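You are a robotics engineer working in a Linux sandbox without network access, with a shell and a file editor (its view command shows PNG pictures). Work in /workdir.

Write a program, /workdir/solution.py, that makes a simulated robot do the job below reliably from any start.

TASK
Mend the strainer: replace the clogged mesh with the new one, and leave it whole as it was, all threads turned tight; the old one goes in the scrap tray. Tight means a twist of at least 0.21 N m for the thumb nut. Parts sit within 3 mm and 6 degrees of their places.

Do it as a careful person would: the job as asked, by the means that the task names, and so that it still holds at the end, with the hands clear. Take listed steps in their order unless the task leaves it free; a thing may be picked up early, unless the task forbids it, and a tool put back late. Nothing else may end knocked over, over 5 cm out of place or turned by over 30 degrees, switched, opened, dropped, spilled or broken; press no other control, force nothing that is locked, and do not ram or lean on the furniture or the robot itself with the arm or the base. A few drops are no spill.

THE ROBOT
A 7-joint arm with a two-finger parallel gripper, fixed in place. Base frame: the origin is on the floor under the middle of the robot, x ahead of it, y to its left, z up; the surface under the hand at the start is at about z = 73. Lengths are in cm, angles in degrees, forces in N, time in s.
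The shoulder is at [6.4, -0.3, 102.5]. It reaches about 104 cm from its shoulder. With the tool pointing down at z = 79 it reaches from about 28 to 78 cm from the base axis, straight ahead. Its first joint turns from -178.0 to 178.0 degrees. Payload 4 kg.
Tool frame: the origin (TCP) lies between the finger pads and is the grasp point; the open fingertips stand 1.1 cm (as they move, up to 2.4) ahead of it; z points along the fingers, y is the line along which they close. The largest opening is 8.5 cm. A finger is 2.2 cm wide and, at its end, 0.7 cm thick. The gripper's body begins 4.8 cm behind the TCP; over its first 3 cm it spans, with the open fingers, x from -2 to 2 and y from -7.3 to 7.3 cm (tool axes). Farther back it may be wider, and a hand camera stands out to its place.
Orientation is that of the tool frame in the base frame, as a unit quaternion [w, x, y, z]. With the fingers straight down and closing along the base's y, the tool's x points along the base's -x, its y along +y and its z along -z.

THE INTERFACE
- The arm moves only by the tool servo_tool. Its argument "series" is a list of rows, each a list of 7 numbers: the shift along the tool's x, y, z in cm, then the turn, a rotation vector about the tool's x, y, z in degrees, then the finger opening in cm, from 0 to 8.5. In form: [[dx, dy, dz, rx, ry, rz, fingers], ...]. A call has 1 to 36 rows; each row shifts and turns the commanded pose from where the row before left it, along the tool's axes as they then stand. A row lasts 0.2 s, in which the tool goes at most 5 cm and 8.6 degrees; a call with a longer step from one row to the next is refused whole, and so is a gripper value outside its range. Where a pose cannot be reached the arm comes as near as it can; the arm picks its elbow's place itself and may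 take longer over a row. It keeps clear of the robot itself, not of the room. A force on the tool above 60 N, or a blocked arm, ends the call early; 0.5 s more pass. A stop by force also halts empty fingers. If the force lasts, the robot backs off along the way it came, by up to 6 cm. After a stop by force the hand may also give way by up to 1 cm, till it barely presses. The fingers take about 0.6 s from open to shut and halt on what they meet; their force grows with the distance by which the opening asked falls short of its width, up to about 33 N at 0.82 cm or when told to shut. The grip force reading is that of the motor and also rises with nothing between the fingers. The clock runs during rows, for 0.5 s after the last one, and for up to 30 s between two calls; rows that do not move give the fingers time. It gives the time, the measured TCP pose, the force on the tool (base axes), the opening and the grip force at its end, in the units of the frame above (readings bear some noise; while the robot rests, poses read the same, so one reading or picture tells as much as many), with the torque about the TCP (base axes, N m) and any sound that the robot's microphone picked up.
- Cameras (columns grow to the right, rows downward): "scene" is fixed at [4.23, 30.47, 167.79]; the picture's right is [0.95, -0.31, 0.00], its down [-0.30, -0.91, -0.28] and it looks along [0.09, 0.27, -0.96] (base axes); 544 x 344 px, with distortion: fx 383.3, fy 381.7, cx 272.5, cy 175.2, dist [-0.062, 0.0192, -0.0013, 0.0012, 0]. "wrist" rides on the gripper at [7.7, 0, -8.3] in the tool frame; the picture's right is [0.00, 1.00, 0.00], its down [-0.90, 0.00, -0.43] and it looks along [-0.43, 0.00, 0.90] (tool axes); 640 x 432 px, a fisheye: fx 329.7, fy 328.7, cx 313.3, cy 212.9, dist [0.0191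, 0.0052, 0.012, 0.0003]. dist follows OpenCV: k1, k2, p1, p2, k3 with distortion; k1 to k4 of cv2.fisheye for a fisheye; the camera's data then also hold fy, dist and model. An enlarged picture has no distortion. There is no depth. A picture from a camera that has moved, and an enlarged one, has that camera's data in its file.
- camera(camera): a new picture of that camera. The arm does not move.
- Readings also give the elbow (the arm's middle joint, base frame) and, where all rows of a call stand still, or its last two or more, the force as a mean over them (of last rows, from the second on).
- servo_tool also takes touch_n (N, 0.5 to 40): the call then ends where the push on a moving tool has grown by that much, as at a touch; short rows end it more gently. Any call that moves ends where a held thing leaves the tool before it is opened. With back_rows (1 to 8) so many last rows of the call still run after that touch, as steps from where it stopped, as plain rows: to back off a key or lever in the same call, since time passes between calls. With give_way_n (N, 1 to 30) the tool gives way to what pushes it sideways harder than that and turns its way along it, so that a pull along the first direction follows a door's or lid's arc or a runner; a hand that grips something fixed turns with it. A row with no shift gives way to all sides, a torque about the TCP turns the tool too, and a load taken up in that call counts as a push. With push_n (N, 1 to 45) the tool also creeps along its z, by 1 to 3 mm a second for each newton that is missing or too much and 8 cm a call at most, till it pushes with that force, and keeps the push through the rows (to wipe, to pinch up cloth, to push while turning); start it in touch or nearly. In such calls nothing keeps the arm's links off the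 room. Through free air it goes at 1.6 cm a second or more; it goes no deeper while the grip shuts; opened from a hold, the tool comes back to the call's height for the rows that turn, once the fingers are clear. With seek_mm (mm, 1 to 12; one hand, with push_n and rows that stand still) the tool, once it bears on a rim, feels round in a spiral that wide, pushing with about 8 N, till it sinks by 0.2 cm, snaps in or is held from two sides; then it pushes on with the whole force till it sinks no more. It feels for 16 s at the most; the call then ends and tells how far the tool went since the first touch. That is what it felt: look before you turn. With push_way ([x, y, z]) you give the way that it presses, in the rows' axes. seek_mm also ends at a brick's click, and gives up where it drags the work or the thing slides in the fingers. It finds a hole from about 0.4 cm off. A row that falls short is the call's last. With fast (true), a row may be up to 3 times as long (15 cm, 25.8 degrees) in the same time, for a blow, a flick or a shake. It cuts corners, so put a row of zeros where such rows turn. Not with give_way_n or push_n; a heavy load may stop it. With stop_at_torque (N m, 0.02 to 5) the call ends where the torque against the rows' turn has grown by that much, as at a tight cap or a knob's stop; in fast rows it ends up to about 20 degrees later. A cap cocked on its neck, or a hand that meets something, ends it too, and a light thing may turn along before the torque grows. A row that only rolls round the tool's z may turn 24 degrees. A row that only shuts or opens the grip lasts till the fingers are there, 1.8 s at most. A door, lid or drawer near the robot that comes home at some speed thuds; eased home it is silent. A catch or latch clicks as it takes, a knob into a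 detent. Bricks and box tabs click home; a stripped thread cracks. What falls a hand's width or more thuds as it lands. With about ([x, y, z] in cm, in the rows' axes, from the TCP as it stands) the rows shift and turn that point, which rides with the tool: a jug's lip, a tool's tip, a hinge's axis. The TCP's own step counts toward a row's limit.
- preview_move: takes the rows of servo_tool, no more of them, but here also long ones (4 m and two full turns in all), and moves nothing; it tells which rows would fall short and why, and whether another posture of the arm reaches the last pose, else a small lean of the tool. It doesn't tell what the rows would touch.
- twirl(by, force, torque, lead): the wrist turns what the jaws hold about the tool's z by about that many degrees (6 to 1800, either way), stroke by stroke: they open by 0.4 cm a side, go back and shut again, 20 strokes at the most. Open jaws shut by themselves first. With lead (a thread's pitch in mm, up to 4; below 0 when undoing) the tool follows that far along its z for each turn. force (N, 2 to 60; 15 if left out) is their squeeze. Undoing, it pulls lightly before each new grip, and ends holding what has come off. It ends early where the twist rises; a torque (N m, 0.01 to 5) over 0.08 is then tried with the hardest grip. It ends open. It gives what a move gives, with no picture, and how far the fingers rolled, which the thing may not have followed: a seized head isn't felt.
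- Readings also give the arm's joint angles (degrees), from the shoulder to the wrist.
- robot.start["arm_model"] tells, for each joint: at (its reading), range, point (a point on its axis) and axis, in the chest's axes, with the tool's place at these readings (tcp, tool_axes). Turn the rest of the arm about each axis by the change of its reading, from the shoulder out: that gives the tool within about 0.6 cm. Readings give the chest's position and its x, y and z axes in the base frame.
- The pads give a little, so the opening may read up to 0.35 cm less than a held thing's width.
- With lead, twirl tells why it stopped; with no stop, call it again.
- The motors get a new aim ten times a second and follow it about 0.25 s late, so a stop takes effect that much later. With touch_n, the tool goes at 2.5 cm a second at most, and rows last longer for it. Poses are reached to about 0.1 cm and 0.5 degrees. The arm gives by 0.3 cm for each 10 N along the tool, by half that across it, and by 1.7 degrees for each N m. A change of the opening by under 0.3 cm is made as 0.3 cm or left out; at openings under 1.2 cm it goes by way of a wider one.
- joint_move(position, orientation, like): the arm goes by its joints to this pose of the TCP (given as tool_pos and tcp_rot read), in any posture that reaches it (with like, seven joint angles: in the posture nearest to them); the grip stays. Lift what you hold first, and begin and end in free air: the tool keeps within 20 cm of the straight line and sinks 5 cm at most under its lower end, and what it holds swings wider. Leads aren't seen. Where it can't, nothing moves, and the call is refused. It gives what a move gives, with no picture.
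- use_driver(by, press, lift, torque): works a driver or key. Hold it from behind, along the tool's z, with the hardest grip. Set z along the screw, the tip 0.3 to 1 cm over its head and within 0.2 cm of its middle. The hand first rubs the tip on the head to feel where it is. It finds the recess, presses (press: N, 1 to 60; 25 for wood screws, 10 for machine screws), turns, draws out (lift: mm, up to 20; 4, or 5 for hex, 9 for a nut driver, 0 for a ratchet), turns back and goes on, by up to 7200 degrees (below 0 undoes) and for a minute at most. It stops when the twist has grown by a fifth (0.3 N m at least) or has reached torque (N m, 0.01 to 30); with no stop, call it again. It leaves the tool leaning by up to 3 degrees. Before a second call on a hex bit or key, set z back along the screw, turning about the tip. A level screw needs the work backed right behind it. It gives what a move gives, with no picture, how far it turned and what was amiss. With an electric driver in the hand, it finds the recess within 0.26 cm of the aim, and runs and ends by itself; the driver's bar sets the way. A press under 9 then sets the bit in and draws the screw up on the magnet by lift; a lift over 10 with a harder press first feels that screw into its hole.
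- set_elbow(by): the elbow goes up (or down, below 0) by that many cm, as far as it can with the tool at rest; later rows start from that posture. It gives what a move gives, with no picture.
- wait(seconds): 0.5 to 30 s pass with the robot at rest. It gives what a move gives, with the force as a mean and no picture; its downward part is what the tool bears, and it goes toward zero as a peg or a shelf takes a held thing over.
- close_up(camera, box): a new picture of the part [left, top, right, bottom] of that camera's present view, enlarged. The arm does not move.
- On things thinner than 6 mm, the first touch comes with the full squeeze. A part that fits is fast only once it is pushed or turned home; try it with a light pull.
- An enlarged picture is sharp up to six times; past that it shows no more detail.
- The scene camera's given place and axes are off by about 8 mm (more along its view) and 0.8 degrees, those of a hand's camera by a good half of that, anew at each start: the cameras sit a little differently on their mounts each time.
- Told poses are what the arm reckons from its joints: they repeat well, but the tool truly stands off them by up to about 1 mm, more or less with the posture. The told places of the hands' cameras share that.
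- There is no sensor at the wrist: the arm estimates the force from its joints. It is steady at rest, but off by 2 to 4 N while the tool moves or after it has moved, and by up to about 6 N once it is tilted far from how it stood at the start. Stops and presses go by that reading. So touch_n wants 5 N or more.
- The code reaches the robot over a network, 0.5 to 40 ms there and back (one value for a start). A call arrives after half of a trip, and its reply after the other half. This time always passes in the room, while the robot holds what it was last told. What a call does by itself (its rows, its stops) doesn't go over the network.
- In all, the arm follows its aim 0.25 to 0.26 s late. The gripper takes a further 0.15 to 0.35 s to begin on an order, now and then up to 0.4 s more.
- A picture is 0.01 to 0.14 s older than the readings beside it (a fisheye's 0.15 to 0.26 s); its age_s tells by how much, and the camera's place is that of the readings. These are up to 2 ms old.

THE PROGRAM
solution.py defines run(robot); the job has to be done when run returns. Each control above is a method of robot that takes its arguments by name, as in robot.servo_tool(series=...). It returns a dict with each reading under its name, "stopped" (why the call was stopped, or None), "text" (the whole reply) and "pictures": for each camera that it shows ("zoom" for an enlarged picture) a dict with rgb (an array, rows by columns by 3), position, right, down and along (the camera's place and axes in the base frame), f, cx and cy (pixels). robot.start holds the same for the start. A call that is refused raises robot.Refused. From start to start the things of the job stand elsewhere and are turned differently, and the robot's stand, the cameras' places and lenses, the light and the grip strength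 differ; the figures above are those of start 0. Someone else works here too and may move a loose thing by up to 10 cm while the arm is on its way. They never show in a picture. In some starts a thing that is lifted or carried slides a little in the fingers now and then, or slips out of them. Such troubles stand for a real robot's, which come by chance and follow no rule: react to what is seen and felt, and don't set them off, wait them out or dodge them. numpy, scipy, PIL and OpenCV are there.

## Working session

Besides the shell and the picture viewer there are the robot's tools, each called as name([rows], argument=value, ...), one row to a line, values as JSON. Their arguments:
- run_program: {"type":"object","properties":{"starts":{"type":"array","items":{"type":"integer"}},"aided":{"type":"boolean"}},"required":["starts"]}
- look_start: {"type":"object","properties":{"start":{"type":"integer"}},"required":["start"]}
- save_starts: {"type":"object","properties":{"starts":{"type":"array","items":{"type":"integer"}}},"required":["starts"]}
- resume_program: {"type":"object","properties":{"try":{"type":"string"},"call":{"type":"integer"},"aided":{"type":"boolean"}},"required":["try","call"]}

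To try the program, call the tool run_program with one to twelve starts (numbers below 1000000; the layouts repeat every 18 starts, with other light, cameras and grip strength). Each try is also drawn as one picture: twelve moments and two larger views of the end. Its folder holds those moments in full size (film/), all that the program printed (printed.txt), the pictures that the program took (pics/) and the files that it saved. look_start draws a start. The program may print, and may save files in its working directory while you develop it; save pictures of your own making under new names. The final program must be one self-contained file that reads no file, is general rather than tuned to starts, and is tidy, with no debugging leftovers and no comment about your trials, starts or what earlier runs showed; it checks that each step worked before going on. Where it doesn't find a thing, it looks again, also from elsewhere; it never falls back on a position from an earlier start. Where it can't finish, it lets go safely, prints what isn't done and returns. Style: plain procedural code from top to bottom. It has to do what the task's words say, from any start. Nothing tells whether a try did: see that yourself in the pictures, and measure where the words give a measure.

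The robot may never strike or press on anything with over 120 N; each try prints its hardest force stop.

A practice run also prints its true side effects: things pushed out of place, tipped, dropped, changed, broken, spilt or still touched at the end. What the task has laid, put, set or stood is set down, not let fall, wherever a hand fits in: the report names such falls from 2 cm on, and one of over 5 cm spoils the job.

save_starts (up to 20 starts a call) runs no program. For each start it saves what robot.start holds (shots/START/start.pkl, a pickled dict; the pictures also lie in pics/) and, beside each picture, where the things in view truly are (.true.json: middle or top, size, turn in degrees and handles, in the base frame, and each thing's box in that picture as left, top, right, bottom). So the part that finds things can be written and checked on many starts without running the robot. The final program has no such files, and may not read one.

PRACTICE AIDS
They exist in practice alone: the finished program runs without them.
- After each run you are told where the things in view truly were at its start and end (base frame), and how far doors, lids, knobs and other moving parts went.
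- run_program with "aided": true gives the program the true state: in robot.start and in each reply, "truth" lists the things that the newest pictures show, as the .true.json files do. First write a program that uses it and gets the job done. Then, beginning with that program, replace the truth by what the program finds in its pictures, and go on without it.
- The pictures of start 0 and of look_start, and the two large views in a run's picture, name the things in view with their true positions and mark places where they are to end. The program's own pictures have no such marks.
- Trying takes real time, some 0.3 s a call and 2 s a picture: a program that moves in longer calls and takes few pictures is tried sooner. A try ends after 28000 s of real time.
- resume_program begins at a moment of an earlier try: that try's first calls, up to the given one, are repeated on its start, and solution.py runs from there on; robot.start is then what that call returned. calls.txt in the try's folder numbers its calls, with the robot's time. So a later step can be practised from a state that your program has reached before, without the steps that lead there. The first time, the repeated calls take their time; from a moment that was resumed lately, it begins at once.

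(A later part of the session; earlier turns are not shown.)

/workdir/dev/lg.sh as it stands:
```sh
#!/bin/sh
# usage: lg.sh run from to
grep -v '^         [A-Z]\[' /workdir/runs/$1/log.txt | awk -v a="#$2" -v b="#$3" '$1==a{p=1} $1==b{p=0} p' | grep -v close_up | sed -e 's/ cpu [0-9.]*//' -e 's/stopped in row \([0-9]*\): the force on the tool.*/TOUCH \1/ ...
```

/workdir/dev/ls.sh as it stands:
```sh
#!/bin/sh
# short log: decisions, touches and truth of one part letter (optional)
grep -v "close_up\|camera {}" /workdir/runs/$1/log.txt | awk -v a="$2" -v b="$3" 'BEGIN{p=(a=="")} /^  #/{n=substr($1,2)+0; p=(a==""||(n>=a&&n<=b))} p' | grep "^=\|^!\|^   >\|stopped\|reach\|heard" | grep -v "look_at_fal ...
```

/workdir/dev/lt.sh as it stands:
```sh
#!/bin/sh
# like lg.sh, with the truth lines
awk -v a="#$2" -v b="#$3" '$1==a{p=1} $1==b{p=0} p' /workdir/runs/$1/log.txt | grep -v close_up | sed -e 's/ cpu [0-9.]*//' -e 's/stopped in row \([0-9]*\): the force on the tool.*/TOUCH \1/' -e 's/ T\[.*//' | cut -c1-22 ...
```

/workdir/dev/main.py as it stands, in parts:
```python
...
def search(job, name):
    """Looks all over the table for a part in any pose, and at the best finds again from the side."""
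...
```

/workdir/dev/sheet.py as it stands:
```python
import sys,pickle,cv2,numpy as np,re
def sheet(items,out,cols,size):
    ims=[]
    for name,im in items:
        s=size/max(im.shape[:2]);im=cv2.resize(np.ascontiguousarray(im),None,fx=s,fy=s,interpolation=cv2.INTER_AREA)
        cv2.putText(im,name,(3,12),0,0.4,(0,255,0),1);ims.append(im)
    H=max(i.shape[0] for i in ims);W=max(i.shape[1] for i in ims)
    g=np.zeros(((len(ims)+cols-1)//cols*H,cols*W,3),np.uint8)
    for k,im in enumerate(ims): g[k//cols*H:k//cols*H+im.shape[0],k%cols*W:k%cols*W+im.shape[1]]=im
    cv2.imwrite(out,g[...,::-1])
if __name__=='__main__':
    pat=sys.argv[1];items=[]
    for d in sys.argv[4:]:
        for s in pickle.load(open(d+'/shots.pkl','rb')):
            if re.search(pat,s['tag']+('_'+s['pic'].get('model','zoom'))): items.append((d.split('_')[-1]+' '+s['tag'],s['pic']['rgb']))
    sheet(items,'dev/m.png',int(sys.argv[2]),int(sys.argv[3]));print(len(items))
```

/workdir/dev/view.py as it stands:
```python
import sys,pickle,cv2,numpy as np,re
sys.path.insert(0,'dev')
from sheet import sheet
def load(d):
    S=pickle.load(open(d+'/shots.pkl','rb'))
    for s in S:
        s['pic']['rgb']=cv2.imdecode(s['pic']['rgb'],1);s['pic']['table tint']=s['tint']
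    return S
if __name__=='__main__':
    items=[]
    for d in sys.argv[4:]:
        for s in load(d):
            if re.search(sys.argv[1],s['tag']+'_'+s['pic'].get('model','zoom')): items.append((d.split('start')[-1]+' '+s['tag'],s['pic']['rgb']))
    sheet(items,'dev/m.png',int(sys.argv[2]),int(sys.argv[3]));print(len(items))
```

run_program(starts=[36,37,38,39,40,41,42,43,44,45,46,47], aided=true)

```text
start 36: the program ran to its end; ended at 929 s after 334 calls; force stops 0; side effects: none; picture: runs/020_start36/film.png
truly, at the start (base frame, cm): new mesh middle [0.7, 54.4, 76.1], turned -81.0 degrees; strainer cover middle [7.0, 62.1, 80.7], turned 0.0 degrees; thumb nut middle [7.0, 62.1, 86.1], turned 0.0 degrees; clogged mesh middle [7.0, 62.1, 79.9], turned 0.0 degrees; scrap top [25.0, 58.4, 73.4], turned 28.0 degrees
truly, at the end (base frame, cm): new mesh middle [7.0, 62.1, 79.9], turned 135.0 degrees; strainer cover middle [7.0, 62.1, 80.7], turned -4.0 degrees; thumb nut middle [7.0, 62.1, 86.1], turned 132.0 degrees; clogged mesh middle [25.2, 58.5, 76.5], turned -32.0 degrees; scrap top [25.1, 58.5, 73.4], turned 28.0 degrees; scrap tray middle [25.1, 58.5, 74.1], turned 28.0 degrees; leaflet middle [17.7, 87.7, 86.3], turned -9.0 degrees; neck seal middle [-29.5, 57.6, 73.6], turned 0.0 degrees
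The strainer is mended.
calls 334 DROP; the retainer slipped out of the fingers #103; DROP; the retainer slipped out of the fingers #130; DROP; the retainer slipped out of the fingers #151; something is in the way of gripping the cover #261; twist 0.49

start 37: the program ran to its end; ended at 574 s after 228 calls; force stops 0; side effects: os old was dropped, not set down; picture: runs/020_start37/film.png
truly, at the start (base frame, cm): new mesh middle [52.6, 59.8, 76.1], turned 152.0 degrees; mesh retainer middle [52.4, 42.5, 83.7], turned -45.0 degrees; strainer cover middle [52.4, 42.5, 80.7], turned -45.0 degrees; thumb nut middle [52.4, 42.5, 86.1], turned -45.0 degrees; clogged mesh middle [52.4, 42.5, 79.9], turned -45.0 degrees; scrap top [54.8, 26.2, 73.4], turned -58.0 degrees
truly, at the end (base frame, cm): new mesh middle [52.6, 59.8, 76.1], turned 152.0 degrees; mesh retainer middle [29.9, 38.6, 73.7], turned 16.0 degrees; strainer cover middle [37.9, 48.0, 77.7], turned -31.0 degrees; thumb nut middle [39.7, 33.6, 73.8], turned 28.0 degrees; clogged mesh middle [58.1, 24.6, 76.1], turned 152.0 degrees; scrap top [54.9, 26.0, 73.4], turned -59.0 degrees; scrap tray middle [54.9, 26.0, 74.1], turned -59.0 degrees
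Stopped: the old mesh was not found. Not done: put the clogged mesh in the tray, fit the new mesh, refit the retainer, refit the cover, start the nut on its thread, tighten the nut.
calls 228 DROP; heard thud #62; the nut slipped out of the fingers #64; DROP; the old mesh slipped out of the fingers #156; DROP; heard thud #178; the old mesh slipped out of the fingers #180; the old mesh was not found #204; the old mesh was not found #228

start 38: the program ran to its end; ended at 676 s after 291 calls; force stops 0; side effects: none; picture: runs/020_start38/film.png
truly, at the start (base frame, cm): new mesh middle [45.3, -3.4, 76.1], turned -23.0 degrees; strainer cover middle [57.1, -12.0, 80.7], turned -90.0 degrees; thumb nut middle [57.1, -12.0, 86.1], turned -90.0 degrees; clogged mesh middle [57.1, -12.0, 79.9], turned -90.0 degrees; scrap top [53.2, -26.4, 73.4], turned -70.0 degrees
truly, at the end (base frame, cm): new mesh middle [48.9, -10.0, 75.0], turned -112.0 degrees; mesh retainer middle [61.2, 13.5, 73.7], turned -63.0 degrees; strainer cover middle [47.6, 8.4, 77.7], turned -65.0 degrees; thumb nut middle [57.1, 3.5, 73.8], turned -13.0 degrees; clogged mesh middle [53.5, -26.6, 76.5], turned -96.0 degrees; scrap top [53.3, -26.4, 73.4], turned -70.0 degrees; scrap tray middle [53.3, -26.4, 74.1], turned -70.0 degrees; leaflet middle [85.5, -16.3, 86.3], turned -94.0 degrees; neck seal middle [52.6, 24.5, 73.6], turned -90.0 degrees
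Stopped: something is in the way of gripping the new mesh. Not done: fit the new mesh, refit the retainer, refit the cover, start the nut on its thread, tighten the nut.
calls 291 DROP; the old mesh slipped out of the fingers #128; DROP; heard thud #175; the new mesh slipped out of the fingers #177; something is in the way of gripping the new mesh #199; something is in the way of gripping the new mesh #222; something is in the way of gripping the new mesh #244; something is in the way of gripping the new mesh #267; something is in the way of gripping the new mesh #290

start 39: the program ran to its end; ended at 520 s after 196 calls; force stops 0; side effects: none; picture: runs/020_start39/film.png
truly, at the start (base frame, cm): new mesh middle [44.2, -2.0, 76.1], turned -126.0 degrees; strainer cover middle [62.1, -12.0, 80.7], turned -90.0 degrees; thumb nut middle [62.1, -12.0, 86.1], turned -90.0 degrees; clogged mesh middle [62.1, -12.0, 79.9], turned -90.0 degrees; scrap top [56.4, -32.0, 73.4], turned -119.0 degrees
truly, at the end (base frame, cm): new mesh middle [44.2, -2.0, 76.1], turned -126.0 degrees; mesh retainer middle [62.1, -12.0, 83.7], turned -90.0 degrees; strainer cover middle [5.3, -19.6, 7.4], turned 157.0 degrees; thumb nut middle [62.1, 3.6, 73.8], turned -44.0 degrees; clogged mesh middle [62.1, -12.0, 79.9], turned -90.0 degrees; scrap top [56.9, -32.7, 73.4], turned -120.0 degrees
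Stopped: the cover was not found. Not done: take off the cover, take off the retainer, put the clogged mesh in the tray, fit the new mesh, refit the retainer, refit the cover, start the nut on its thread, tighten the nut.
calls 196 heard thud #84; heard thud #85; the cover slipped out of the fingers #85; the cover was not found #142; the cover was not found #196

start 40: the program ran to its end; ended at 1446 s after 565 calls; force stops 0; side effects: none; picture: runs/020_start40/film.png
truly, at the start (base frame, cm): new mesh middle [38.8, 48.7, 76.1], turned 16.0 degrees; mesh retainer middle [52.4, 42.5, 83.7], turned -45.0 degrees; strainer cover middle [52.4, 42.5, 80.7], turned -45.0 degrees; thumb nut middle [52.4, 42.5, 86.1], turned -45.0 degrees; clogged mesh middle [52.4, 42.5, 79.9], turned -45.0 degrees; scrap top [62.3, 24.4, 73.4], turned -78.0 degrees; valve ball middle [16.0, 68.3, 74.3], turned -45.0 degrees; neck seal middle [23.4, 65.1, 73.6], turned -45.0 degrees; ball rest middle [16.0, 68.3, 73.4], turned 135.0 degrees; screw collar middle [23.8, 74.0, 74.8], turned 135.0 degrees
truly, at the end (base frame, cm): new mesh middle [52.4, 42.5, 79.9], turned -40.0 degrees; strainer cover middle [52.4, 42.5, 80.7], turned 142.0 degrees; thumb nut middle [52.4, 42.5, 86.1], turned 1.0 degrees; clogged mesh middle [62.4, 24.2, 76.5], turned -64.0 degrees; scrap top [62.4, 24.4, 73.4], turned -78.0 degrees; leaflet middle [68.5, 57.8, 86.3], turned -40.0 degrees; scrap tray middle [62.4, 24.4, 74.1], turned -78.0 degrees; neck seal middle [23.4, 65.1, 73.6], turned -45.0 degrees
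The strainer is mended.
calls 565 heard thud #83; the cover slipped out of the fingers #84; DROP; heard thud, thud #137; the cover slipped out of the fingers #139; DROP; heard thud #158; the cover slipped out of the fingers #160; heard thud #350; the nut slipped out of the fingers #351; heard thud #388; the nut slipped out of the fingers #389; heard thud #447; the nut slipped out of the fingers #448; twist 0.49

start 41: the program ran to its end; ended at 1242 s after 481 calls; force stops 0; side effects: none; picture: runs/020_start41/film.png
truly, at the start (base frame, cm): new mesh middle [68.3, -15.7, 76.1], turned 34.0 degrees; strainer cover middle [62.1, -7.0, 80.7], turned -90.0 degrees; thumb nut middle [62.1, -7.0, 86.1], turned -90.0 degrees; clogged mesh middle [62.1, -7.0, 79.9], turned -90.0 degrees; scrap top [63.6, -30.6, 73.4], turned -93.0 degrees; neck seal middle [57.6, 29.5, 73.6], turned -90.0 degrees; valve ball middle [54.6, 37.0, 74.3], turned -90.0 degrees; screw collar middle [64.1, 35.5, 74.8], turned 90.0 degrees; ball rest middle [54.6, 37.0, 73.4], turned 90.0 degrees; pump head middle [72.1, 32.7, 74.3], turned -180.0 degrees
truly, at the end (base frame, cm): new mesh middle [62.2, -7.0, 79.9], turned -77.0 degrees; strainer cover middle [62.1, -7.0, 80.7], turned -175.0 degrees; thumb nut middle [62.1, -7.0, 86.1], turned 71.0 degrees; clogged mesh middle [64.0, -30.8, 76.5], turned -85.0 degrees; scrap top [63.6, -30.6, 73.4], turned -93.0 degrees; leaflet middle [86.8, -16.3, 86.3], turned -97.0 degrees; scrap tray middle [63.6, -30.6, 74.1], turned -93.0 degrees; neck seal middle [57.6, 29.5, 73.6], turned -90.0 degrees
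The strainer is mended.
calls 481 DROP; heard thud #83; the cover slipped out of the fingers #85; DROP; the old mesh slipped out of the fingers #221; DROP; heard thud #267; the new mesh slipped out of the fingers #269; the new mesh is no longer where it was seen #344; twist 0.58

start 42: the program ran to its end; ended at 985 s after 351 calls; force stops 0; side effects: none; picture: runs/020_start42/film.png
truly, at the start (base frame, cm): new mesh middle [48.4, 55.6, 76.1], turned 163.0 degrees; strainer cover middle [52.4, 42.5, 80.7], turned -45.0 degrees; thumb nut middle [52.4, 42.5, 86.1], turned -45.0 degrees; clogged mesh middle [52.4, 42.5, 79.9], turned -45.0 degrees; scrap top [64.5, 23.6, 73.4], turned -65.0 degrees
truly, at the end (base frame, cm): new mesh middle [52.4, 42.5, 79.9], turned 121.0 degrees; strainer cover middle [52.4, 42.5, 80.7], turned -43.0 degrees; thumb nut middle [52.4, 42.5, 86.1], turned 100.0 degrees; clogged mesh middle [65.1, 23.6, 76.5], turned -66.0 degrees; scrap top [64.5, 23.6, 73.4], turned -64.0 degrees; leaflet middle [77.0, 54.6, 86.3], turned -53.0 degrees; scrap tray middle [64.5, 23.6, 74.1], turned -64.0 degrees; neck seal middle [23.4, 65.1, 73.6], turned -45.0 degrees
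The strainer is mended.
calls 351 DROP; heard thud #103; the retainer slipped out of the fingers #105; DROP; heard thud #125; the retainer slipped out of the fingers #127; DROP; heard thud #217; the retainer slipped out of the fingers #219; the nut slipped out of the fingers #288; twist 0.42

start 43: the program ran to its end; ended at 941 s after 324 calls; force stops 0; side effects: none; picture: runs/020_start43/film.png
truly, at the start (base frame, cm): new mesh middle [50.7, 47.2, 76.1], turned 129.0 degrees; mesh retainer middle [59.5, 42.5, 83.7], turned -45.0 degrees; strainer cover middle [59.5, 42.5, 80.7], turned -45.0 degrees; thumb nut middle [59.5, 42.5, 86.1], turned -45.0 degrees; clogged mesh middle [59.5, 42.5, 79.9], turned -45.0 degrees; scrap top [70.6, 30.6, 73.4], turned -7.0 degrees
truly, at the end (base frame, cm): new mesh middle [59.5, 42.6, 79.9], turned 16.0 degrees; strainer cover middle [59.4, 42.5, 80.7], turned -42.0 degrees; thumb nut middle [59.5, 42.5, 86.1], turned 71.0 degrees; clogged mesh middle [71.2, 30.7, 76.5], turned -53.0 degrees; scrap top [70.6, 30.6, 73.4], turned -7.0 degrees; leaflet middle [80.7, 54.0, 86.3], turned -45.0 degrees; scrap tray middle [70.6, 30.6, 74.1], turned -7.0 degrees; neck seal middle [30.5, 65.1, 73.6], turned -45.0 degrees
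The strainer is mended.
calls 324 heard thud #101; the retainer slipped out of the fingers #102; the retainer slipped out of the fingers #122; DROP; heard thud #142; the retainer slipped out of the fingers #144; twist 0.48

start 44: the program ran to its end; ended at 855 s after 277 calls; force stops 0; side effects: none; picture: runs/020_start44/film.png
truly, at the start (base frame, cm): new mesh middle [67.4, -25.7, 76.1], turned -158.0 degrees; strainer cover middle [62.1, -7.0, 80.7], turned -90.0 degrees; thumb nut middle [62.1, -7.0, 86.1], turned -90.0 degrees; clogged mesh middle [62.1, -7.0, 79.9], turned -90.0 degrees; scrap top [62.2, 12.8, 73.4], turned -128.0 degrees
truly, at the end (base frame, cm): new mesh middle [62.2, -7.0, 79.9], turned -127.0 degrees; strainer cover middle [62.1, -7.0, 80.7], turned -90.0 degrees; thumb nut middle [62.1, -7.0, 86.1], turned 140.0 degrees; clogged mesh middle [62.3, 13.0, 76.5], turned -69.0 degrees; scrap top [62.2, 12.8, 73.4], turned -128.0 degrees; leaflet middle [85.8, -16.3, 86.3], turned -92.0 degrees; scrap tray middle [62.2, 12.8, 74.1], turned -128.0 degrees; neck seal middle [57.6, 29.5, 73.6], turned -90.0 degrees
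The strainer is mended.
calls 277 DROP; heard thud #105; the retainer slipped out of the fingers #107; twist 0.43

start 45: the program ran to its end; ended at 610 s after 262 calls; force stops 0; side effects: none; picture: runs/020_start45/film.png
truly, at the start (base frame, cm): new mesh middle [12.7, -62.7, 76.1], turned -162.0 degrees; strainer cover middle [28.3, -59.5, 80.7], turned -135.0 degrees; thumb nut middle [28.3, -59.5, 86.1], turned -135.0 degrees; clogged mesh middle [28.3, -59.5, 79.9], turned -135.0 degrees; scrap top [16.4, -76.5, 73.4], turned -131.0 degrees
truly, at the end (base frame, cm): new mesh middle [69.0, -55.0, 74.8], turned -122.0 degrees; mesh retainer middle [38.4, -47.6, 73.7], turned -122.0 degrees; strainer cover middle [15.8, -50.9, 77.7], turned -146.0 degrees; thumb nut middle [28.4, -43.9, 73.8], turned 123.0 degrees; clogged mesh middle [16.5, -76.6, 76.5], turned -148.0 degrees; scrap top [16.4, -76.5, 73.4], turned -131.0 degrees; pump head middle [63.5, -38.5, 74.3], turned 135.0 degrees; leaflet middle [87.0, -39.1, 86.3], turned -133.0 degrees; screw collar middle [59.8, -30.8, 74.8], turned 45.0 degrees; neck seal middle [51.0, -30.5, 73.6], turned -135.0 degrees; dispenser pot middle [67.9, -19.9, 78.4], turned -135.0 degrees; valve ball middle [54.2, -23.1, 74.3], turned -135.0 degrees; ball rest middle [54.2, -23.1, 73.4], turned 45.0 degrees
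Stopped: the arm did not get where it should. Not done: fit the new mesh, refit the retainer, refit the cover, start the nut on its thread, tighten the nut.
The hand could not be cleared: the arm did not get where it should.
calls 262 DROP; heard thud #149; the new mesh slipped out of the fingers #151; the new mesh slipped out of the fingers #174; DROP; heard thud #198; the new mesh slipped out of the fingers #200; the new mesh was not found #223; something is in the hand's way #256; the arm did not get where it should #257; the arm did not get where it should #258; the arm did not get where it should #259; the arm did not get where it should #260; the arm did not get where it should #261

start 46: the program ran to its end; ended at 1182 s after 480 calls; force stops 0; side effects: os old was dropped, not set down; picture: runs/020_start46/film.png
truly, at the start (base frame, cm): new mesh middle [74.1, -9.7, 76.1], turned -147.0 degrees; strainer cover middle [67.1, -7.0, 80.7], turned -90.0 degrees; thumb nut middle [67.1, -7.0, 86.1], turned -90.0 degrees; clogged mesh middle [67.1, -7.0, 79.9], turned -90.0 degrees; scrap top [58.0, 8.3, 73.4], turned -96.0 degrees; scrap tray middle [58.0, 8.3, 74.1], turned -96.0 degrees
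truly, at the end (base frame, cm): new mesh middle [67.0, -7.0, 79.9], turned -130.0 degrees; strainer cover middle [67.1, -7.0, 80.7], turned -90.0 degrees; thumb nut middle [67.1, -7.0, 86.1], turned -48.0 degrees; clogged mesh middle [57.8, 8.5, 76.5], turned -169.0 degrees; scrap top [57.8, 8.6, 73.4], turned -96.0 degrees; scrap tray middle [57.8, 8.6, 74.1], turned -96.0 degrees; leaflet middle [91.6, 3.3, 86.3], turned -82.0 degrees; neck seal middle [62.6, 29.5, 73.6], turned -90.0 degrees
The strainer is mended.
calls 480 DROP; heard thud #126; the old mesh slipped out of the fingers #128; DROP; heard thud #166; the old mesh slipped out of the fingers #168; DROP; heard thud #220; the old mesh slipped out of the fingers #222; twist 0.67

start 47: the program ran to its end; ended at 998 s after 355 calls; force stops 0; side effects: os old was dropped, not set down; picture: runs/020_start47/film.png
truly, at the start (base frame, cm): new mesh middle [30.0, 49.9, 76.1], turned -180.0 degrees; mesh retainer middle [55.9, 39.0, 83.7], turned -45.0 degrees; strainer cover middle [55.9, 39.0, 80.7], turned -45.0 degrees; thumb nut middle [55.9, 39.0, 86.1], turned -45.0 degrees; clogged mesh middle [55.9, 39.0, 79.9], turned -45.0 degrees; scrap top [69.0, 20.9, 73.4], turned -52.0 degrees; scrap tray middle [69.0, 20.9, 74.1], turned -52.0 degrees
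truly, at the end (base frame, cm): new mesh middle [56.0, 39.0, 79.9], turned 82.0 degrees; strainer cover middle [56.0, 39.0, 80.7], turned -45.0 degrees; thumb nut middle [55.9, 39.0, 86.1], turned -176.0 degrees; clogged mesh middle [69.2, 21.1, 76.5], turned -52.0 degrees; scrap top [69.0, 20.9, 73.4], turned -52.0 degrees; leaflet middle [77.7, 53.0, 86.3], turned -57.0 degrees; scrap tray middle [69.0, 20.9, 74.1], turned -52.0 degrees; neck seal middle [26.9, 61.6, 73.6], turned -45.0 degrees
The strainer is mended.
calls 355 DROP; the retainer slipped out of the fingers #106; DROP; the retainer slipped out of the fingers #130; DROP; heard thud #177; the old mesh slipped out of the fingers #179; twist 0.47
```

```bash
cd /workdir; dev/lt.sh 020_start39 80 87;  echo; dev/lt.sh 020_start40 81 86; echo; dev/ls.sh 020_start37 170 204 | cut -c1-330; python dev/view.py '^(18[1-9]|19[0-2]) ' 4 420 runs/020_start37
```

```text
  #80 servo {'n': 2} t 335.4 [62.27, -11.91, 85.12] F [1.6, -1.0, 0.5] tz 0.07 gap 5.56 30.3 q7 4.4  
   > note_hold hold [-0.07 -0.   -0.25] upright -0
  #81 servo {'n': 14} t 338.7 [62.24, -11.95, 96.92] F [2.2, -0.3, -1.2] tz 0.02 gap 5.56 31.4 q7 3.5  
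         N[62.1,3.6,73.8]/-44.0/0 C[62.1,-12.0,92.5]/-90.0/0 O[62.1,-12.0,79.9]/-90.0/0 M[44.2,-2.0,76.1]/-126.0/0
   > free_spot [ 47.17 -15.88  73.02]
   > choose_turn cover roll 0 lean -0
  #82 servo {'n': 9} t 341.1 [47.28, -15.86, 96.78] F [1.7, -2.0, -0.6] tz 0.0 gap 5.56 30.8 q7 4.4  
         N[62.1,3.6,73.8]/-44.0/0 C[47.1,-15.9,92.4]/-99.0/0 O[62.1,-12.0,79.9]/-90.0/0 M[44.2,-2.0,76.1]/-126.0/0
         N[62.1,3.6,73.8]/-44.0/0 C[47.1,-15.9,92.4]/-99.0/0 M[44.2,-2.0,76.1]/-126.0/0
   > fit_part cover top [ 47.16 -15.8   97.  ] axis [ 0. -0.  1.] sup 0.92 col 1.00 err [ 0.06  0.1  -0.07]
   > measure_hold hold [-0.13 -0.02 -0.22] lean -0.1
  #84 servo {'n': 7} t 342.5 [47.25, -15.98, 90.45] F [0.2, -1.4, -1.0] tz 0.04 gap 0.0 21.1 q7 5.2 stopped in row 4: the held thing left the tool; the commanded pose is now t {'heard': 'thud'}
         N[62.1,3.6,73.8]/-44.0/0 C[44.0,-22.2,75.8]/9.0/90 M[44.2,-2.0,76.1]/-126.0/0
  #85 wait {'seconds': 2} t 345.0 [47.25, -15.98, 90.45] F [0.2, -1.2, -1.1] tz 0.03 gap 0.0 24.3 q7 5.2  {'heard': 'thud'}
         N[62.1,3.6,73.8]/-44.0/0 C[10.2,-22.1,14.4]/-38.0/108 M[44.2,-2.0,76.1]/-126.0/0
!!!!! setback the cover slipped out of the fingers
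===== lay_aside cover
  #86 servo {'n': 3} t 346.1 [47.19, -15.95, 92.01] F [-0.5, -0.4, -1.3] tz -0.04 gap 0.0 25.0 q7 4.9  
         N[62.1,3.6,73.8]/-44.0/0 C[5.3,-19.6,7.4]/157.0/90 M[44.2,-2.0,76.1]/-126.0/0

  #81 servo {'n': 2} t 327.6 [52.36, 42.48, 85.03] F [-0.2, -0.7, 1.1] tz 0.0 gap 5.59 40.0 q7 -2.5  
   > note_hold hold [ 0.    0.   -0.31] upright -0
  #82 servo {'n': 14} t 330.9 [52.35, 42.48, 96.77] F [1.4, -2.9, 0.3] tz 0.0 gap 5.59 40.7 q7 -1.4  
         N[38.0,37.0,73.8]/-38.0/0 C[52.3,42.5,92.4]/-44.0/0 O[52.4,42.5,79.9]/-45.0/0 M[38.8,48.7,76.1]/16.0/0
   > free_spot [45.37 28.44 72.99]
   > choose_turn cover roll 0 lean -0
  #83 servo {'n': 9} t 333.3 [45.41, 28.47, 96.83] F [-1.6, -1.7, 0.5] tz -0.13 gap 0.0 33.1 q7 -2.0 stopped in row 8: the held thing left the tool; the commanded pose is now t {'heard': 'thud'}
         N[38.0,37.0,73.8]/-38.0/0 C[45.1,24.0,76.0]/-11.0/88 O[52.4,42.5,79.9]/-45.0/0 M[38.8,48.7,76.1]/16.0/0
  #84 wait {'seconds': 2} t 335.8 [45.41, 28.47, 96.83] F [-1.7, -2.0, 0.3] tz -0.07 gap 0.0 33.1 q7 -2.0  
         N[38.0,37.0,73.8]/-38.0/0 C[45.1,24.5,75.8]/-10.0/90 O[52.4,42.5,79.9]/-45.0/0 M[38.8,48.7,76.1]/16.0/0
!!!!! setback the cover slipped out of the fingers
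===== lay_aside cover
  #85 servo {'n': 6} t 337.5 [44.99, 35.68, 110.97] F [0.7, -1.9, 0.2] tz 0.14 gap 8.53 0.0 q7 -2.2  

   > fit_part old mesh top [52.29 42.38 82.9 ] axis [-0. -0.  1.] sup 0.90 col 0.92 err [-0.11 -0.02 -0.1 ]
   > note_hold hold [-0.01  0.   -0.25] upright -0
   > choose_turn old mesh roll 0 lean -0
  #178 servo {'n': 6} t 515.5 [53.72, 33.07, 93.71] F [1.4, 1.2, 0.3] tz -0.07 gap 4.03 0.1 q7 -0.7  {'heard': 'thud'}
!!!!! setback the old mesh slipped out of the fingers
===== discard old mesh
   > find_tray [55.11 25.97 73.37]
   > likely_feet old mesh [[39.4, 47.0, 73.0], [39.4, 33.5, 73.0], [59.4, 25.5, 73.0], [52.9, 61.5, 73.0], [53.9, 22.5, 73.0]]
   > look_at_fallen old mesh foot [58.95 26.33 72.05] axis [0.86 0.51 0.09] sup 0.54
   > likely_feet old mesh [[55.6, 29.2, 73.0], [38.1, 47.2, 73.0], [48.1, 26.7, 73.0], [58.1, 25.2, 73.0], [53.1, 22.2, 73.0], [47.6, -1.6, 73.0]]
   > look_at_fallen old mesh foot [58.05 24.49 73.26] axis [ 0.36 -0.87  0.34] sup 0.79
   > look_at_fallen old mesh foot [59.09 25.56 72.79] axis [-0.92 -0.4  -0.04] sup 0.58
   > look_at_fallen old mesh foot [57.89 25.24 72.51] axis [ 0.37 -0.89  0.25] sup 0.63
!!!!! setback the old mesh was not found
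===== discard old mesh
8
```

View /workdir/dev/m.png

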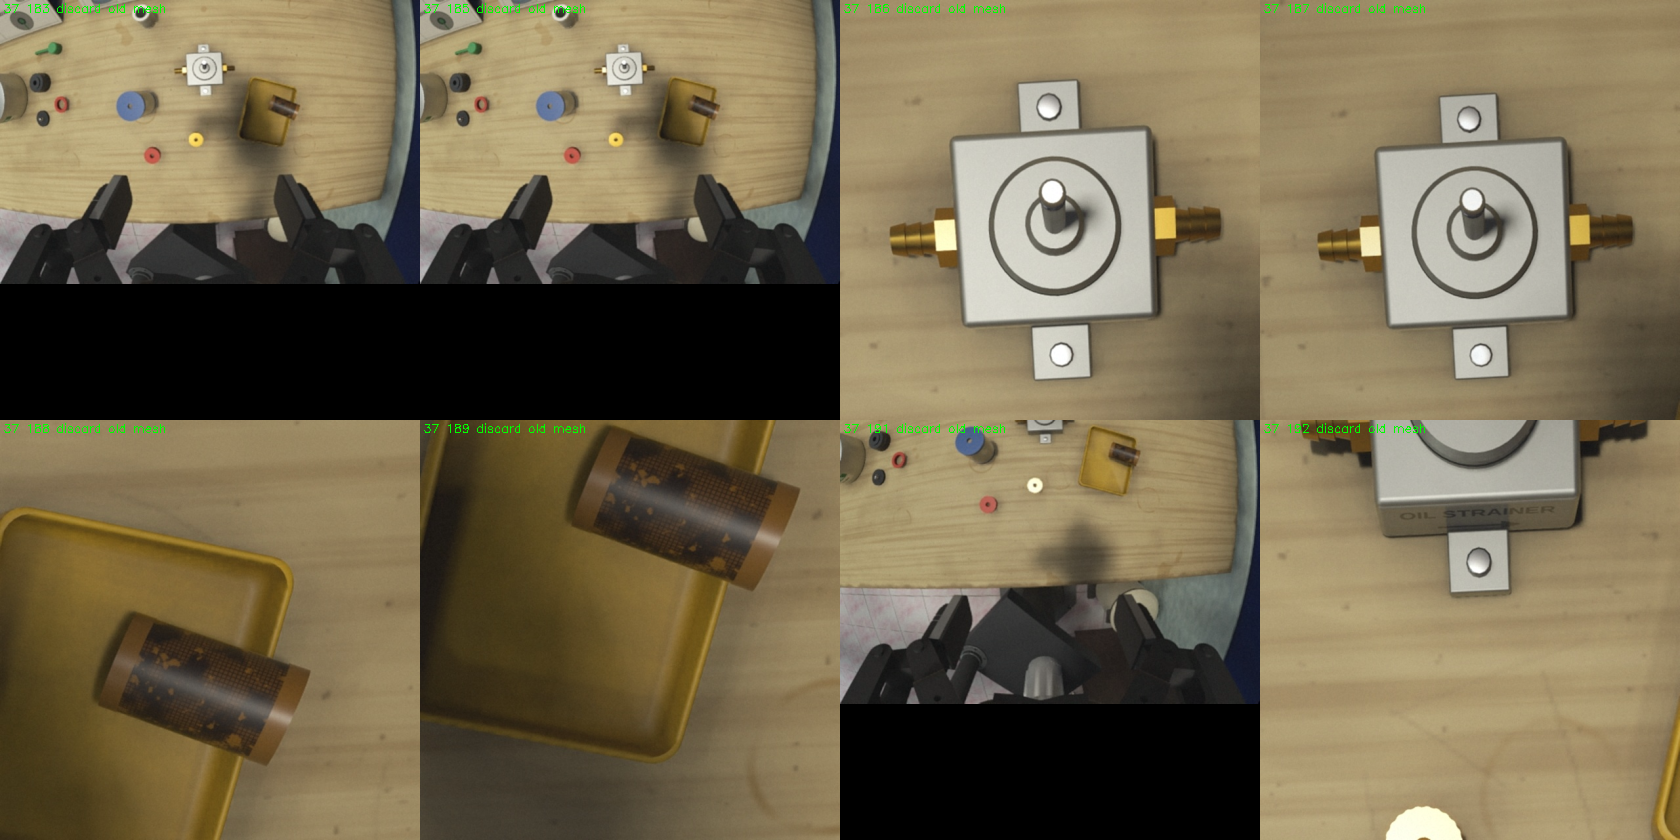

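```bash
cd /workdir; dev/lt.sh 020_start38 190 202 | cut -c1-200; echo; dev/ls.sh 020_start45 196 262 | cut -c1-330; dev/lt.sh 020_start45 250 259; python dev/view.py '^(179|19[0-9]) ' 4 420 runs/020_start38; cp dev/m.png dev/m1.png; python dev/view.py '^(2[0-5][0-9]) .*fisheye' 5 380 runs/020_start45
```

```text
  #190 servo {'n': 6} t 525.7 [42.33, 3.52, 111.05] F [0.5, -0.4, 1.6] tz -0.03 gap 8.53 0.1 q7 0.2  
  #191 camera {}
   > look_at_fallen new mesh foot [ 48.87 -10.07  73.06] axis [ 0.93 -0.36  0.08] sup 0.89
   > choose_turn new mesh roll -7 lean -20
  #193 servo {'n': 9} t 529.0 [50.8, -10.89, 93.06] F [0.1, 0.2, 1.2] tz -0.02 gap 5.99 0.2 q7 2.0  
  #194 servo {'touch_n': 12, 'n': 19} t 533.3 [50.76, -10.83, 84.01] F [-0.8, 0.0, 0.4] tz 0.26 gap 5.99 0.1 q7 3.1  
  #195 servo {'n': 3} t 534.4 [50.74, -10.82, 83.36] F [0.8, -0.5, 0.3] tz 0.13 gap 5.99 0.2 q7 3.5  
   > look_at_fallen new mesh foot [ 48.8  -10.09  72.97] axis [ 0.93 -0.36  0.08] sup 0.82
  #197 servo {'n': 3} t 535.8 [50.71, -10.8, 79.45] F [-0.7, -0.8, 1.4] tz -0.1 gap 5.99 0.1 q7 4.2  
  #198 servo {'touch_n': 7, 'n': 26} t 540.3 [50.75, -10.83, 77.72] F [-1.5, -0.7, 3.3] tz -0.11 gap 5.99 0.2 q7 4.2 TOUCH 20
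  #199 servo {'touch_n': 7, 'n': 11} t 541.9 [50.75, -10.81, 77.7] F [0.7, 0.0, 2.0] tz -0.07 gap 5.99 0.1 q7 4.2 TOUCH 6
!!!!! setback something is in the way of gripping the new mesh
===== refit new mesh
  #200 servo {'n': 6} t 543.7 [50.96, -10.79, 92.0] F [0.5, -1.7, 0.0] tz -0.25 gap 5.99 0.0 q7 1.3  
  #201 servo {'n': 8} t 545.8 [51.02, -10.87, 97.02] F [-0.2, 1.3, 0.7] tz -0.1 gap 8.53 0.1 q7 6.5  

   > free_spot [ 47.22 -41.11  73.01]
   > choose_turn new mesh roll 15 lean 70
  #198 servo {'n': 6} t 536.5 [46.92, -40.94, 88.19] F [0.1, 0.4, 0.5] tz 0.12 gap 4.0 0.2 q7 22.5  {'heard': 'thud'}
!!!!! setback the new mesh slipped out of the fingers
===== refit new mesh
   > likely_feet new mesh [[28.4, -59.0, 76.0], [24.9, -55.0, 73.0], [41.9, -68.0, 73.0], [53.4, -23.5, 73.0], [14.4, -16.5, 73.0]]
   > look_at_fallen new mesh foot [ 28.17 -58.62  79.26] axis [-0.  0.  1.] sup 0.76
   > look_at_fallen new mesh foot [ 27.97 -58.91  79.15] axis [0.06 0.1  0.99] sup 0.78
   > look_at_fallen new mesh foot [ 27.08 -60.43  74.95] axis [-0.7   0.71  0.  ] sup 0.54
   > look_at_fallen new mesh foot [ 30.32 -57.45  80.49] axis [0.23 0.09 0.97] sup 0.57
   > look_at_fallen new mesh foot [ 26.26 -59.45  78.88] axis [-0.23  0.02  0.97] sup 0.63
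   > look_at_fallen new mesh foot [ 27.51 -60.33  78.29] axis [0.7  0.72 0.04] sup 0.50
   > look_at_fallen new mesh foot [ 28.4  -59.7   77.39] axis [-0.69  0.72  0.04] sup 0.51
!!!!! setback the new mesh was not found
===== refit new mesh
   > likely_feet new mesh [[28.4, -59.0, 76.0], [24.9, -56.5, 73.0], [41.9, -68.0, 73.0], [68.9, -55.0, 73.0], [53.4, -23.5, 73.0]]
   > look_at_fallen new mesh foot [ 28.11 -58.62  79.28] axis [-0.  0.  1.] sup 0.78
   > look_at_fallen new mesh foot [ 28.13 -58.63  79.25] axis [-0.  0.  1.] sup 0.77
   > look_at_fallen new mesh foot [ 28.13 -58.61  79.26] axis [-0.01 -0.    1.  ] sup 0.78
   > look_at_fallen new mesh foot [ 69.43 -54.68  72.26] axis [ 0.85 -0.53  0.01] sup 0.80
   > look_at_fallen new mesh foot [ 27.15 -59.44  78.67] axis [-0.5   0.01  0.87] sup 0.56
   > look_at_fallen new mesh foot [ 29.64 -58.11  78.53] axis [0.27 0.11 0.96] sup 0.58
   > look_at_fallen new mesh foot [ 27.62 -60.29  77.97] axis [0.69 0.72 0.05] sup 0.53
   > look_at_fallen new mesh foot [ 27.65 -60.3   77.86] axis [0.69 0.72 0.07] sup 0.54
   > look_at_fallen new mesh foot [ 69.21 -54.9   72.25] axis [ 0.85 -0.53  0.03] sup 0.86
   > choose_turn new mesh roll 9 lean 35
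  #255 servo {'touch_n': 12, 'n': 20} t 601.6 [69.66, -55.34, 91.26] F [1.1, 1.0, 0.3] tz 0.04 gap 6.04 0.1 q7 33.5 TOUCH 7
!!!!! setback something is in the hand's way
===== refit new mesh
  #257 servo {'n': 9} t 604.5 [69.47, -55.23, 94.71] F [-0.2, 0.9, -0.1] tz 0.06 gap 8.52 0.0 q7 -7.0  {'out of reach, approached as far as the arm can': 'row 4 (row 4: joint 4 at its end (1 is at the
!!!!! setback the arm did not get where it should
===== refit new mesh
  #258 servo {'n': 6} t 605.5 [69.35, -55.11, 94.81] F [0.4, 0.4, -0.5] tz 0.03 gap 8.52 0.1 q7 -7.1  {'out of reach, approached as far as the arm can': 'row 1 (row 1: joint 4 at its end (1 is at the 
!!!!! setback the arm did not get where it should
===== refit new mesh
  #259 servo {'n': 6} t 606.5 [69.3, -55.06, 94.82] F [0.1, 0.3, -0.6] tz 0.11 gap 8.52 0.0 q7 -8.5  {'out of reach, approached as far as the arm can': 'row 1 (row 1: joint 4 at its end (1 is at the s
!!!!! setback the arm did not get where it should
===== refit new mesh
  #260 servo {'n': 6} t 607.5 [69.14, -54.95, 94.78] F [0.9, 0.6, 0.1] tz 0.07 gap 8.52 0.1 q7 -8.9  {'out of reach, approached as far as the arm can': 'row 1 (row 1: joint 4 at its end (1 is at the s
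!!!!! setback the arm did not get where it should
===== refit new mesh
  #261 servo {'n': 6} t 608.7 [69.06, -54.91, 94.93] F [-0.7, 0.9, -1.5] tz 0.11 gap 8.52 0.1 q7 -9.1  {'out of reach, approached as far as the arm can': 'row 1 (row 1: joint 4 at its end (1 is at the
!!!!! setback the arm did not get where it should
===== withdraw
  #262 servo {'n': 6} t 609.9 [69.03, -54.84, 94.91] F [-0.3, 0.5, -1.6] tz 0.1 gap 8.52 0.2 q7 -9.3  {'out of reach, approached as far as the arm can': 'row 1 (row 1: joint 4 at its end (1 is at the 
   > look_at_fallen new mesh foot [ 28.34 -59.57  77.72] axis [ 0.72 -0.69  0.05] sup 0.47
  #251 servo {'n': 4} t 596.2 [43.73, -46.65, 111.04] F [0.0, 1.2, -1.6] tz 0.09 gap 8.52 0.1 q7 17.0  
  #252 camera {}
   > look_at_fallen new mesh foot [ 69.21 -54.9   72.25] axis [ 0.85 -0.53  0.03] sup 0.86
   > choose_turn new mesh roll 9 lean 35
  #254 servo {'n': 11} t 599.7 [69.56, -55.34, 93.08] F [1.0, 1.1, -0.3] tz -0.06 gap 6.04 0.0 q7 31.0  
  #255 servo {'touch_n': 12, 'n': 20} t 601.6 [69.66, -55.34, 91.26] F [1.1, 1.0, 0.3] tz 0.04 gap 6.04 0.1 q7 33.5 TOUCH 7
  #256 servo {'n': 3} t 602.7 [69.58, -55.35, 93.19] F [1.8, 1.7, 0.0] tz 0.03 gap 6.04 0.0 q7 30.8  
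!!!!! setback something is in the hand's way
===== refit new mesh
  #257 servo {'n': 9} t 604.5 [69.47, -55.23, 94.71] F [-0.2, 0.9, -0.1] tz 0.06 gap 8.52 0.0 q7 -7.0  {'out of reach, approached as far as the arm can': 'row 4 (row 4: joint 4 at its end (1 is at the shoulder); short by
!!!!! setback the arm did not get where it should
===== refit new mesh
  #258 servo {'n': 6} t 605.5 [69.35, -55.11, 94.81] F [0.4, 0.4, -0.5] tz 0.03 gap 8.52 0.1 q7 -7.1  {'out of reach, approached as far as the arm can': 'row 1 (row 1: joint 4 at its end (1 is at the shoulder); short by 
!!!!! setback the arm did not get where it should
===== refit new mesh
3
13
```

View /workdir/dev/m1.png

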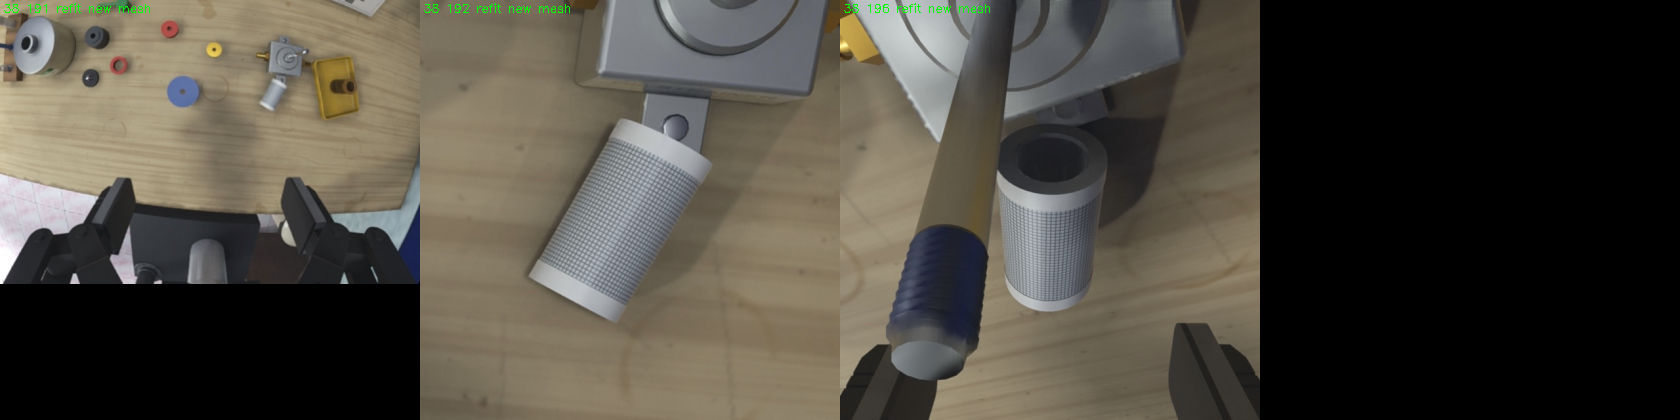

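View /workdir/runs/020_start45/film.png

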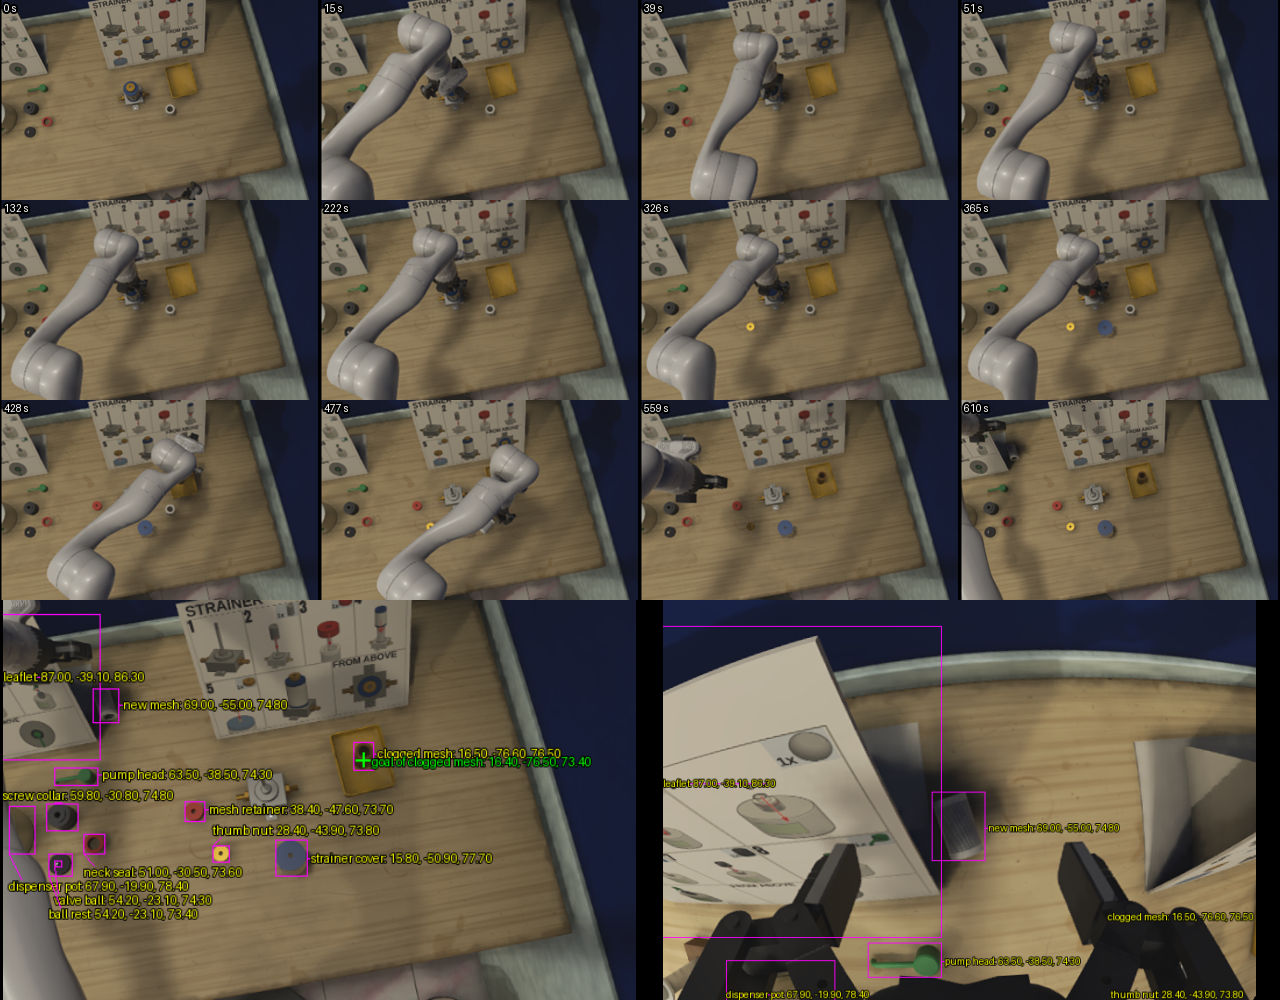

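```bash
cd /workdir; cat > dev/drops.py <<'EOF'
import re,sys,glob,numpy as np
L={'nut':'N','cover':'C','retainer':'R','old mesh':'O','new mesh':'M'}
H={'nut':1.6,'cover':9.35,'retainer':1.4,'old mesh':6.2,'new mesh':6.2}
for f in sorted(sum([glob.glob('runs/%s_*/log.txt'%a) for a in sys.argv[1:]],[])):
    lines=open(f).read().split('\n');pos=None;chaos=False
    for i,l in enumerate(lines):
        m=re.match(r'  #(\d+) (servo|wait).* t [\d.]+ \[([^\]]*)\]',l)
        if m: pos=np.array(eval('['+m.group(3)+']'));n=m.group(1)
        if l.startswith('@@@@@'): chaos=True
        m=re.match(r'!!!!! setback the (.*) slipped',l)
        if m:
            name=m.group(1);rest=None
            for l2 in lines[i+1:i+45]:
                if 'note_hold' in l2: break
                t=re.search(r' %s\[([^\]]*)\]/[-\d.]+/(\w+)'%L[name],l2)
                if t: rest=(np.array(eval('['+t.group(1)+']')),t.group(2))
            if rest is None:
                for l2 in lines[i-3:i]:
                    t=re.search(r' %s\[([^\]]*)\]/[-\d.]+/(\w+)'%L[name],l2)
                    if t: rest=(np.array(eval('['+t.group(1)+']')),t.group(2))
            print(f.split('/')[1][:11].ljust(11),n.rjust(3),'own ' if chaos else 'real',name.ljust(9),'h %4.1f'%(pos[2]-73-H[name]),'?' if rest is None else 'went %4.1f z %.1f tilt %s'%(np.linalg.norm((rest[0]-pos)[:2]),rest[0][2],rest[1]))
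            chaos=False
EOF
python dev/drops.py 009 011 012 019 020 | sort -k4,5 -s
```

```text
020_start40 139 own  cover     h 14.4 went 15.9 z 75.8 tilt 90
020_start40 160 own  cover     h  9.4 went  5.8 z 75.8 tilt 90
020_start41  85 own  cover     h 14.5 went 16.7 z 77.7 tilt 180
020_start38 177 own  new mesh  h 14.6 went  8.5 z 75.0 tilt 95
020_start41 269 own  new mesh  h 14.5 went 22.7 z 74.8 tilt 90
020_start45 151 own  new mesh  h 14.4 went  6.2 z 74.7 tilt 90
020_start45 200 own  new mesh  h  9.0 went 26.2 z 74.8 tilt 90
020_start37  64 own  nut       h  7.3 went  0.2 z 73.8 tilt 0
020_start37 156 own  old mesh  h 14.5 went  0.1 z 79.9 tilt 0
020_start37 180 own  old mesh  h 14.5 went  9.5 z 76.1 tilt 110
020_start38 128 own  old mesh  h 12.6 went  0.2 z 79.9 tilt 0
020_start41 221 own  old mesh  h 14.5 went  0.2 z 79.9 tilt 1
020_start46 128 own  old mesh  h 14.6 went  3.9 z 76.1 tilt 0
020_start46 168 own  old mesh  h 14.6 went  4.8 z 74.8 tilt 90
020_start46 222 own  old mesh  h 14.5 went  3.7 z 76.2 tilt 68
020_start47 179 own  old mesh  h 14.5 went  0.6 z 76.5 tilt 0
020_start36 103 own  retainer  h 15.8 went  0.1 z 83.7 tilt 0
020_start36 130 own  retainer  h  5.1 went  0.4 z 73.7 tilt 0
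020_start36 151 own  retainer  h  6.8 went  0.4 z 73.7 tilt 0
020_start42 105 own  retainer  h 15.7 went 12.9 z 73.7 tilt 0
020_start42 127 own  retainer  h 15.8 went  1.5 z 73.7 tilt 0
020_start42 219 own  retainer  h 13.7 went  1.3 z 73.7 tilt 0
020_start43 144 own  retainer  h 15.6 went 13.9 z 73.7 tilt 180
020_start44 107 own  retainer  h  7.1 went  0.4 z 73.7 tilt 0
020_start47 106 own  retainer  h 15.9 went  0.2 z 83.7 tilt 0
020_start47 130 own  retainer  h 15.8 went  0.3 z 83.7 tilt 0
012_start4   80 real cover     h 14.3 went 32.4 z 75.8 tilt 90
019_start20  84 real cover     h 14.3 went  7.3 z 75.8 tilt 90
019_start20 122 real cover     h  9.4 went  3.3 z 77.8 tilt 177
019_start20 269 real cover     h  3.8 went  0.3 z 77.7 tilt 0
020_start39  85 real cover     h  8.1 went 42.1 z 7.4 tilt 90
020_start40  84 real cover     h 14.5 went  4.0 z 75.8 tilt 90
020_start45 174 real new mesh  h  1.1 went  1.8 z 74.7 tilt 90
012_start16  59 real nut       h 15.8 went 22.3 z 74.6 tilt 90
012_start8  227 real nut       h 10.5 went 15.4 z 87.0 tilt 180
019_start22  62 real nut       h 15.8 went  7.2 z 73.8 tilt 0
020_start40 351 real nut       h 15.5 went  3.9 z 74.6 tilt 90
020_start40 389 real nut       h 15.7 went  5.8 z 73.8 tilt 180
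020_start40 448 real nut       h 15.9 went 10.0 z 73.8 tilt 180
020_start42 288 real nut       h  6.1 went  0.2 z 73.8 tilt 0
012_start8  122 real old mesh  h  9.1 went 20.4 z 76.5 tilt 0
020_start43 102 real retainer  h 15.8 went  2.7 z 73.7 tilt 0
020_start43 122 real retainer  h  6.3 went  0.3 z 73.7 tilt 0
```

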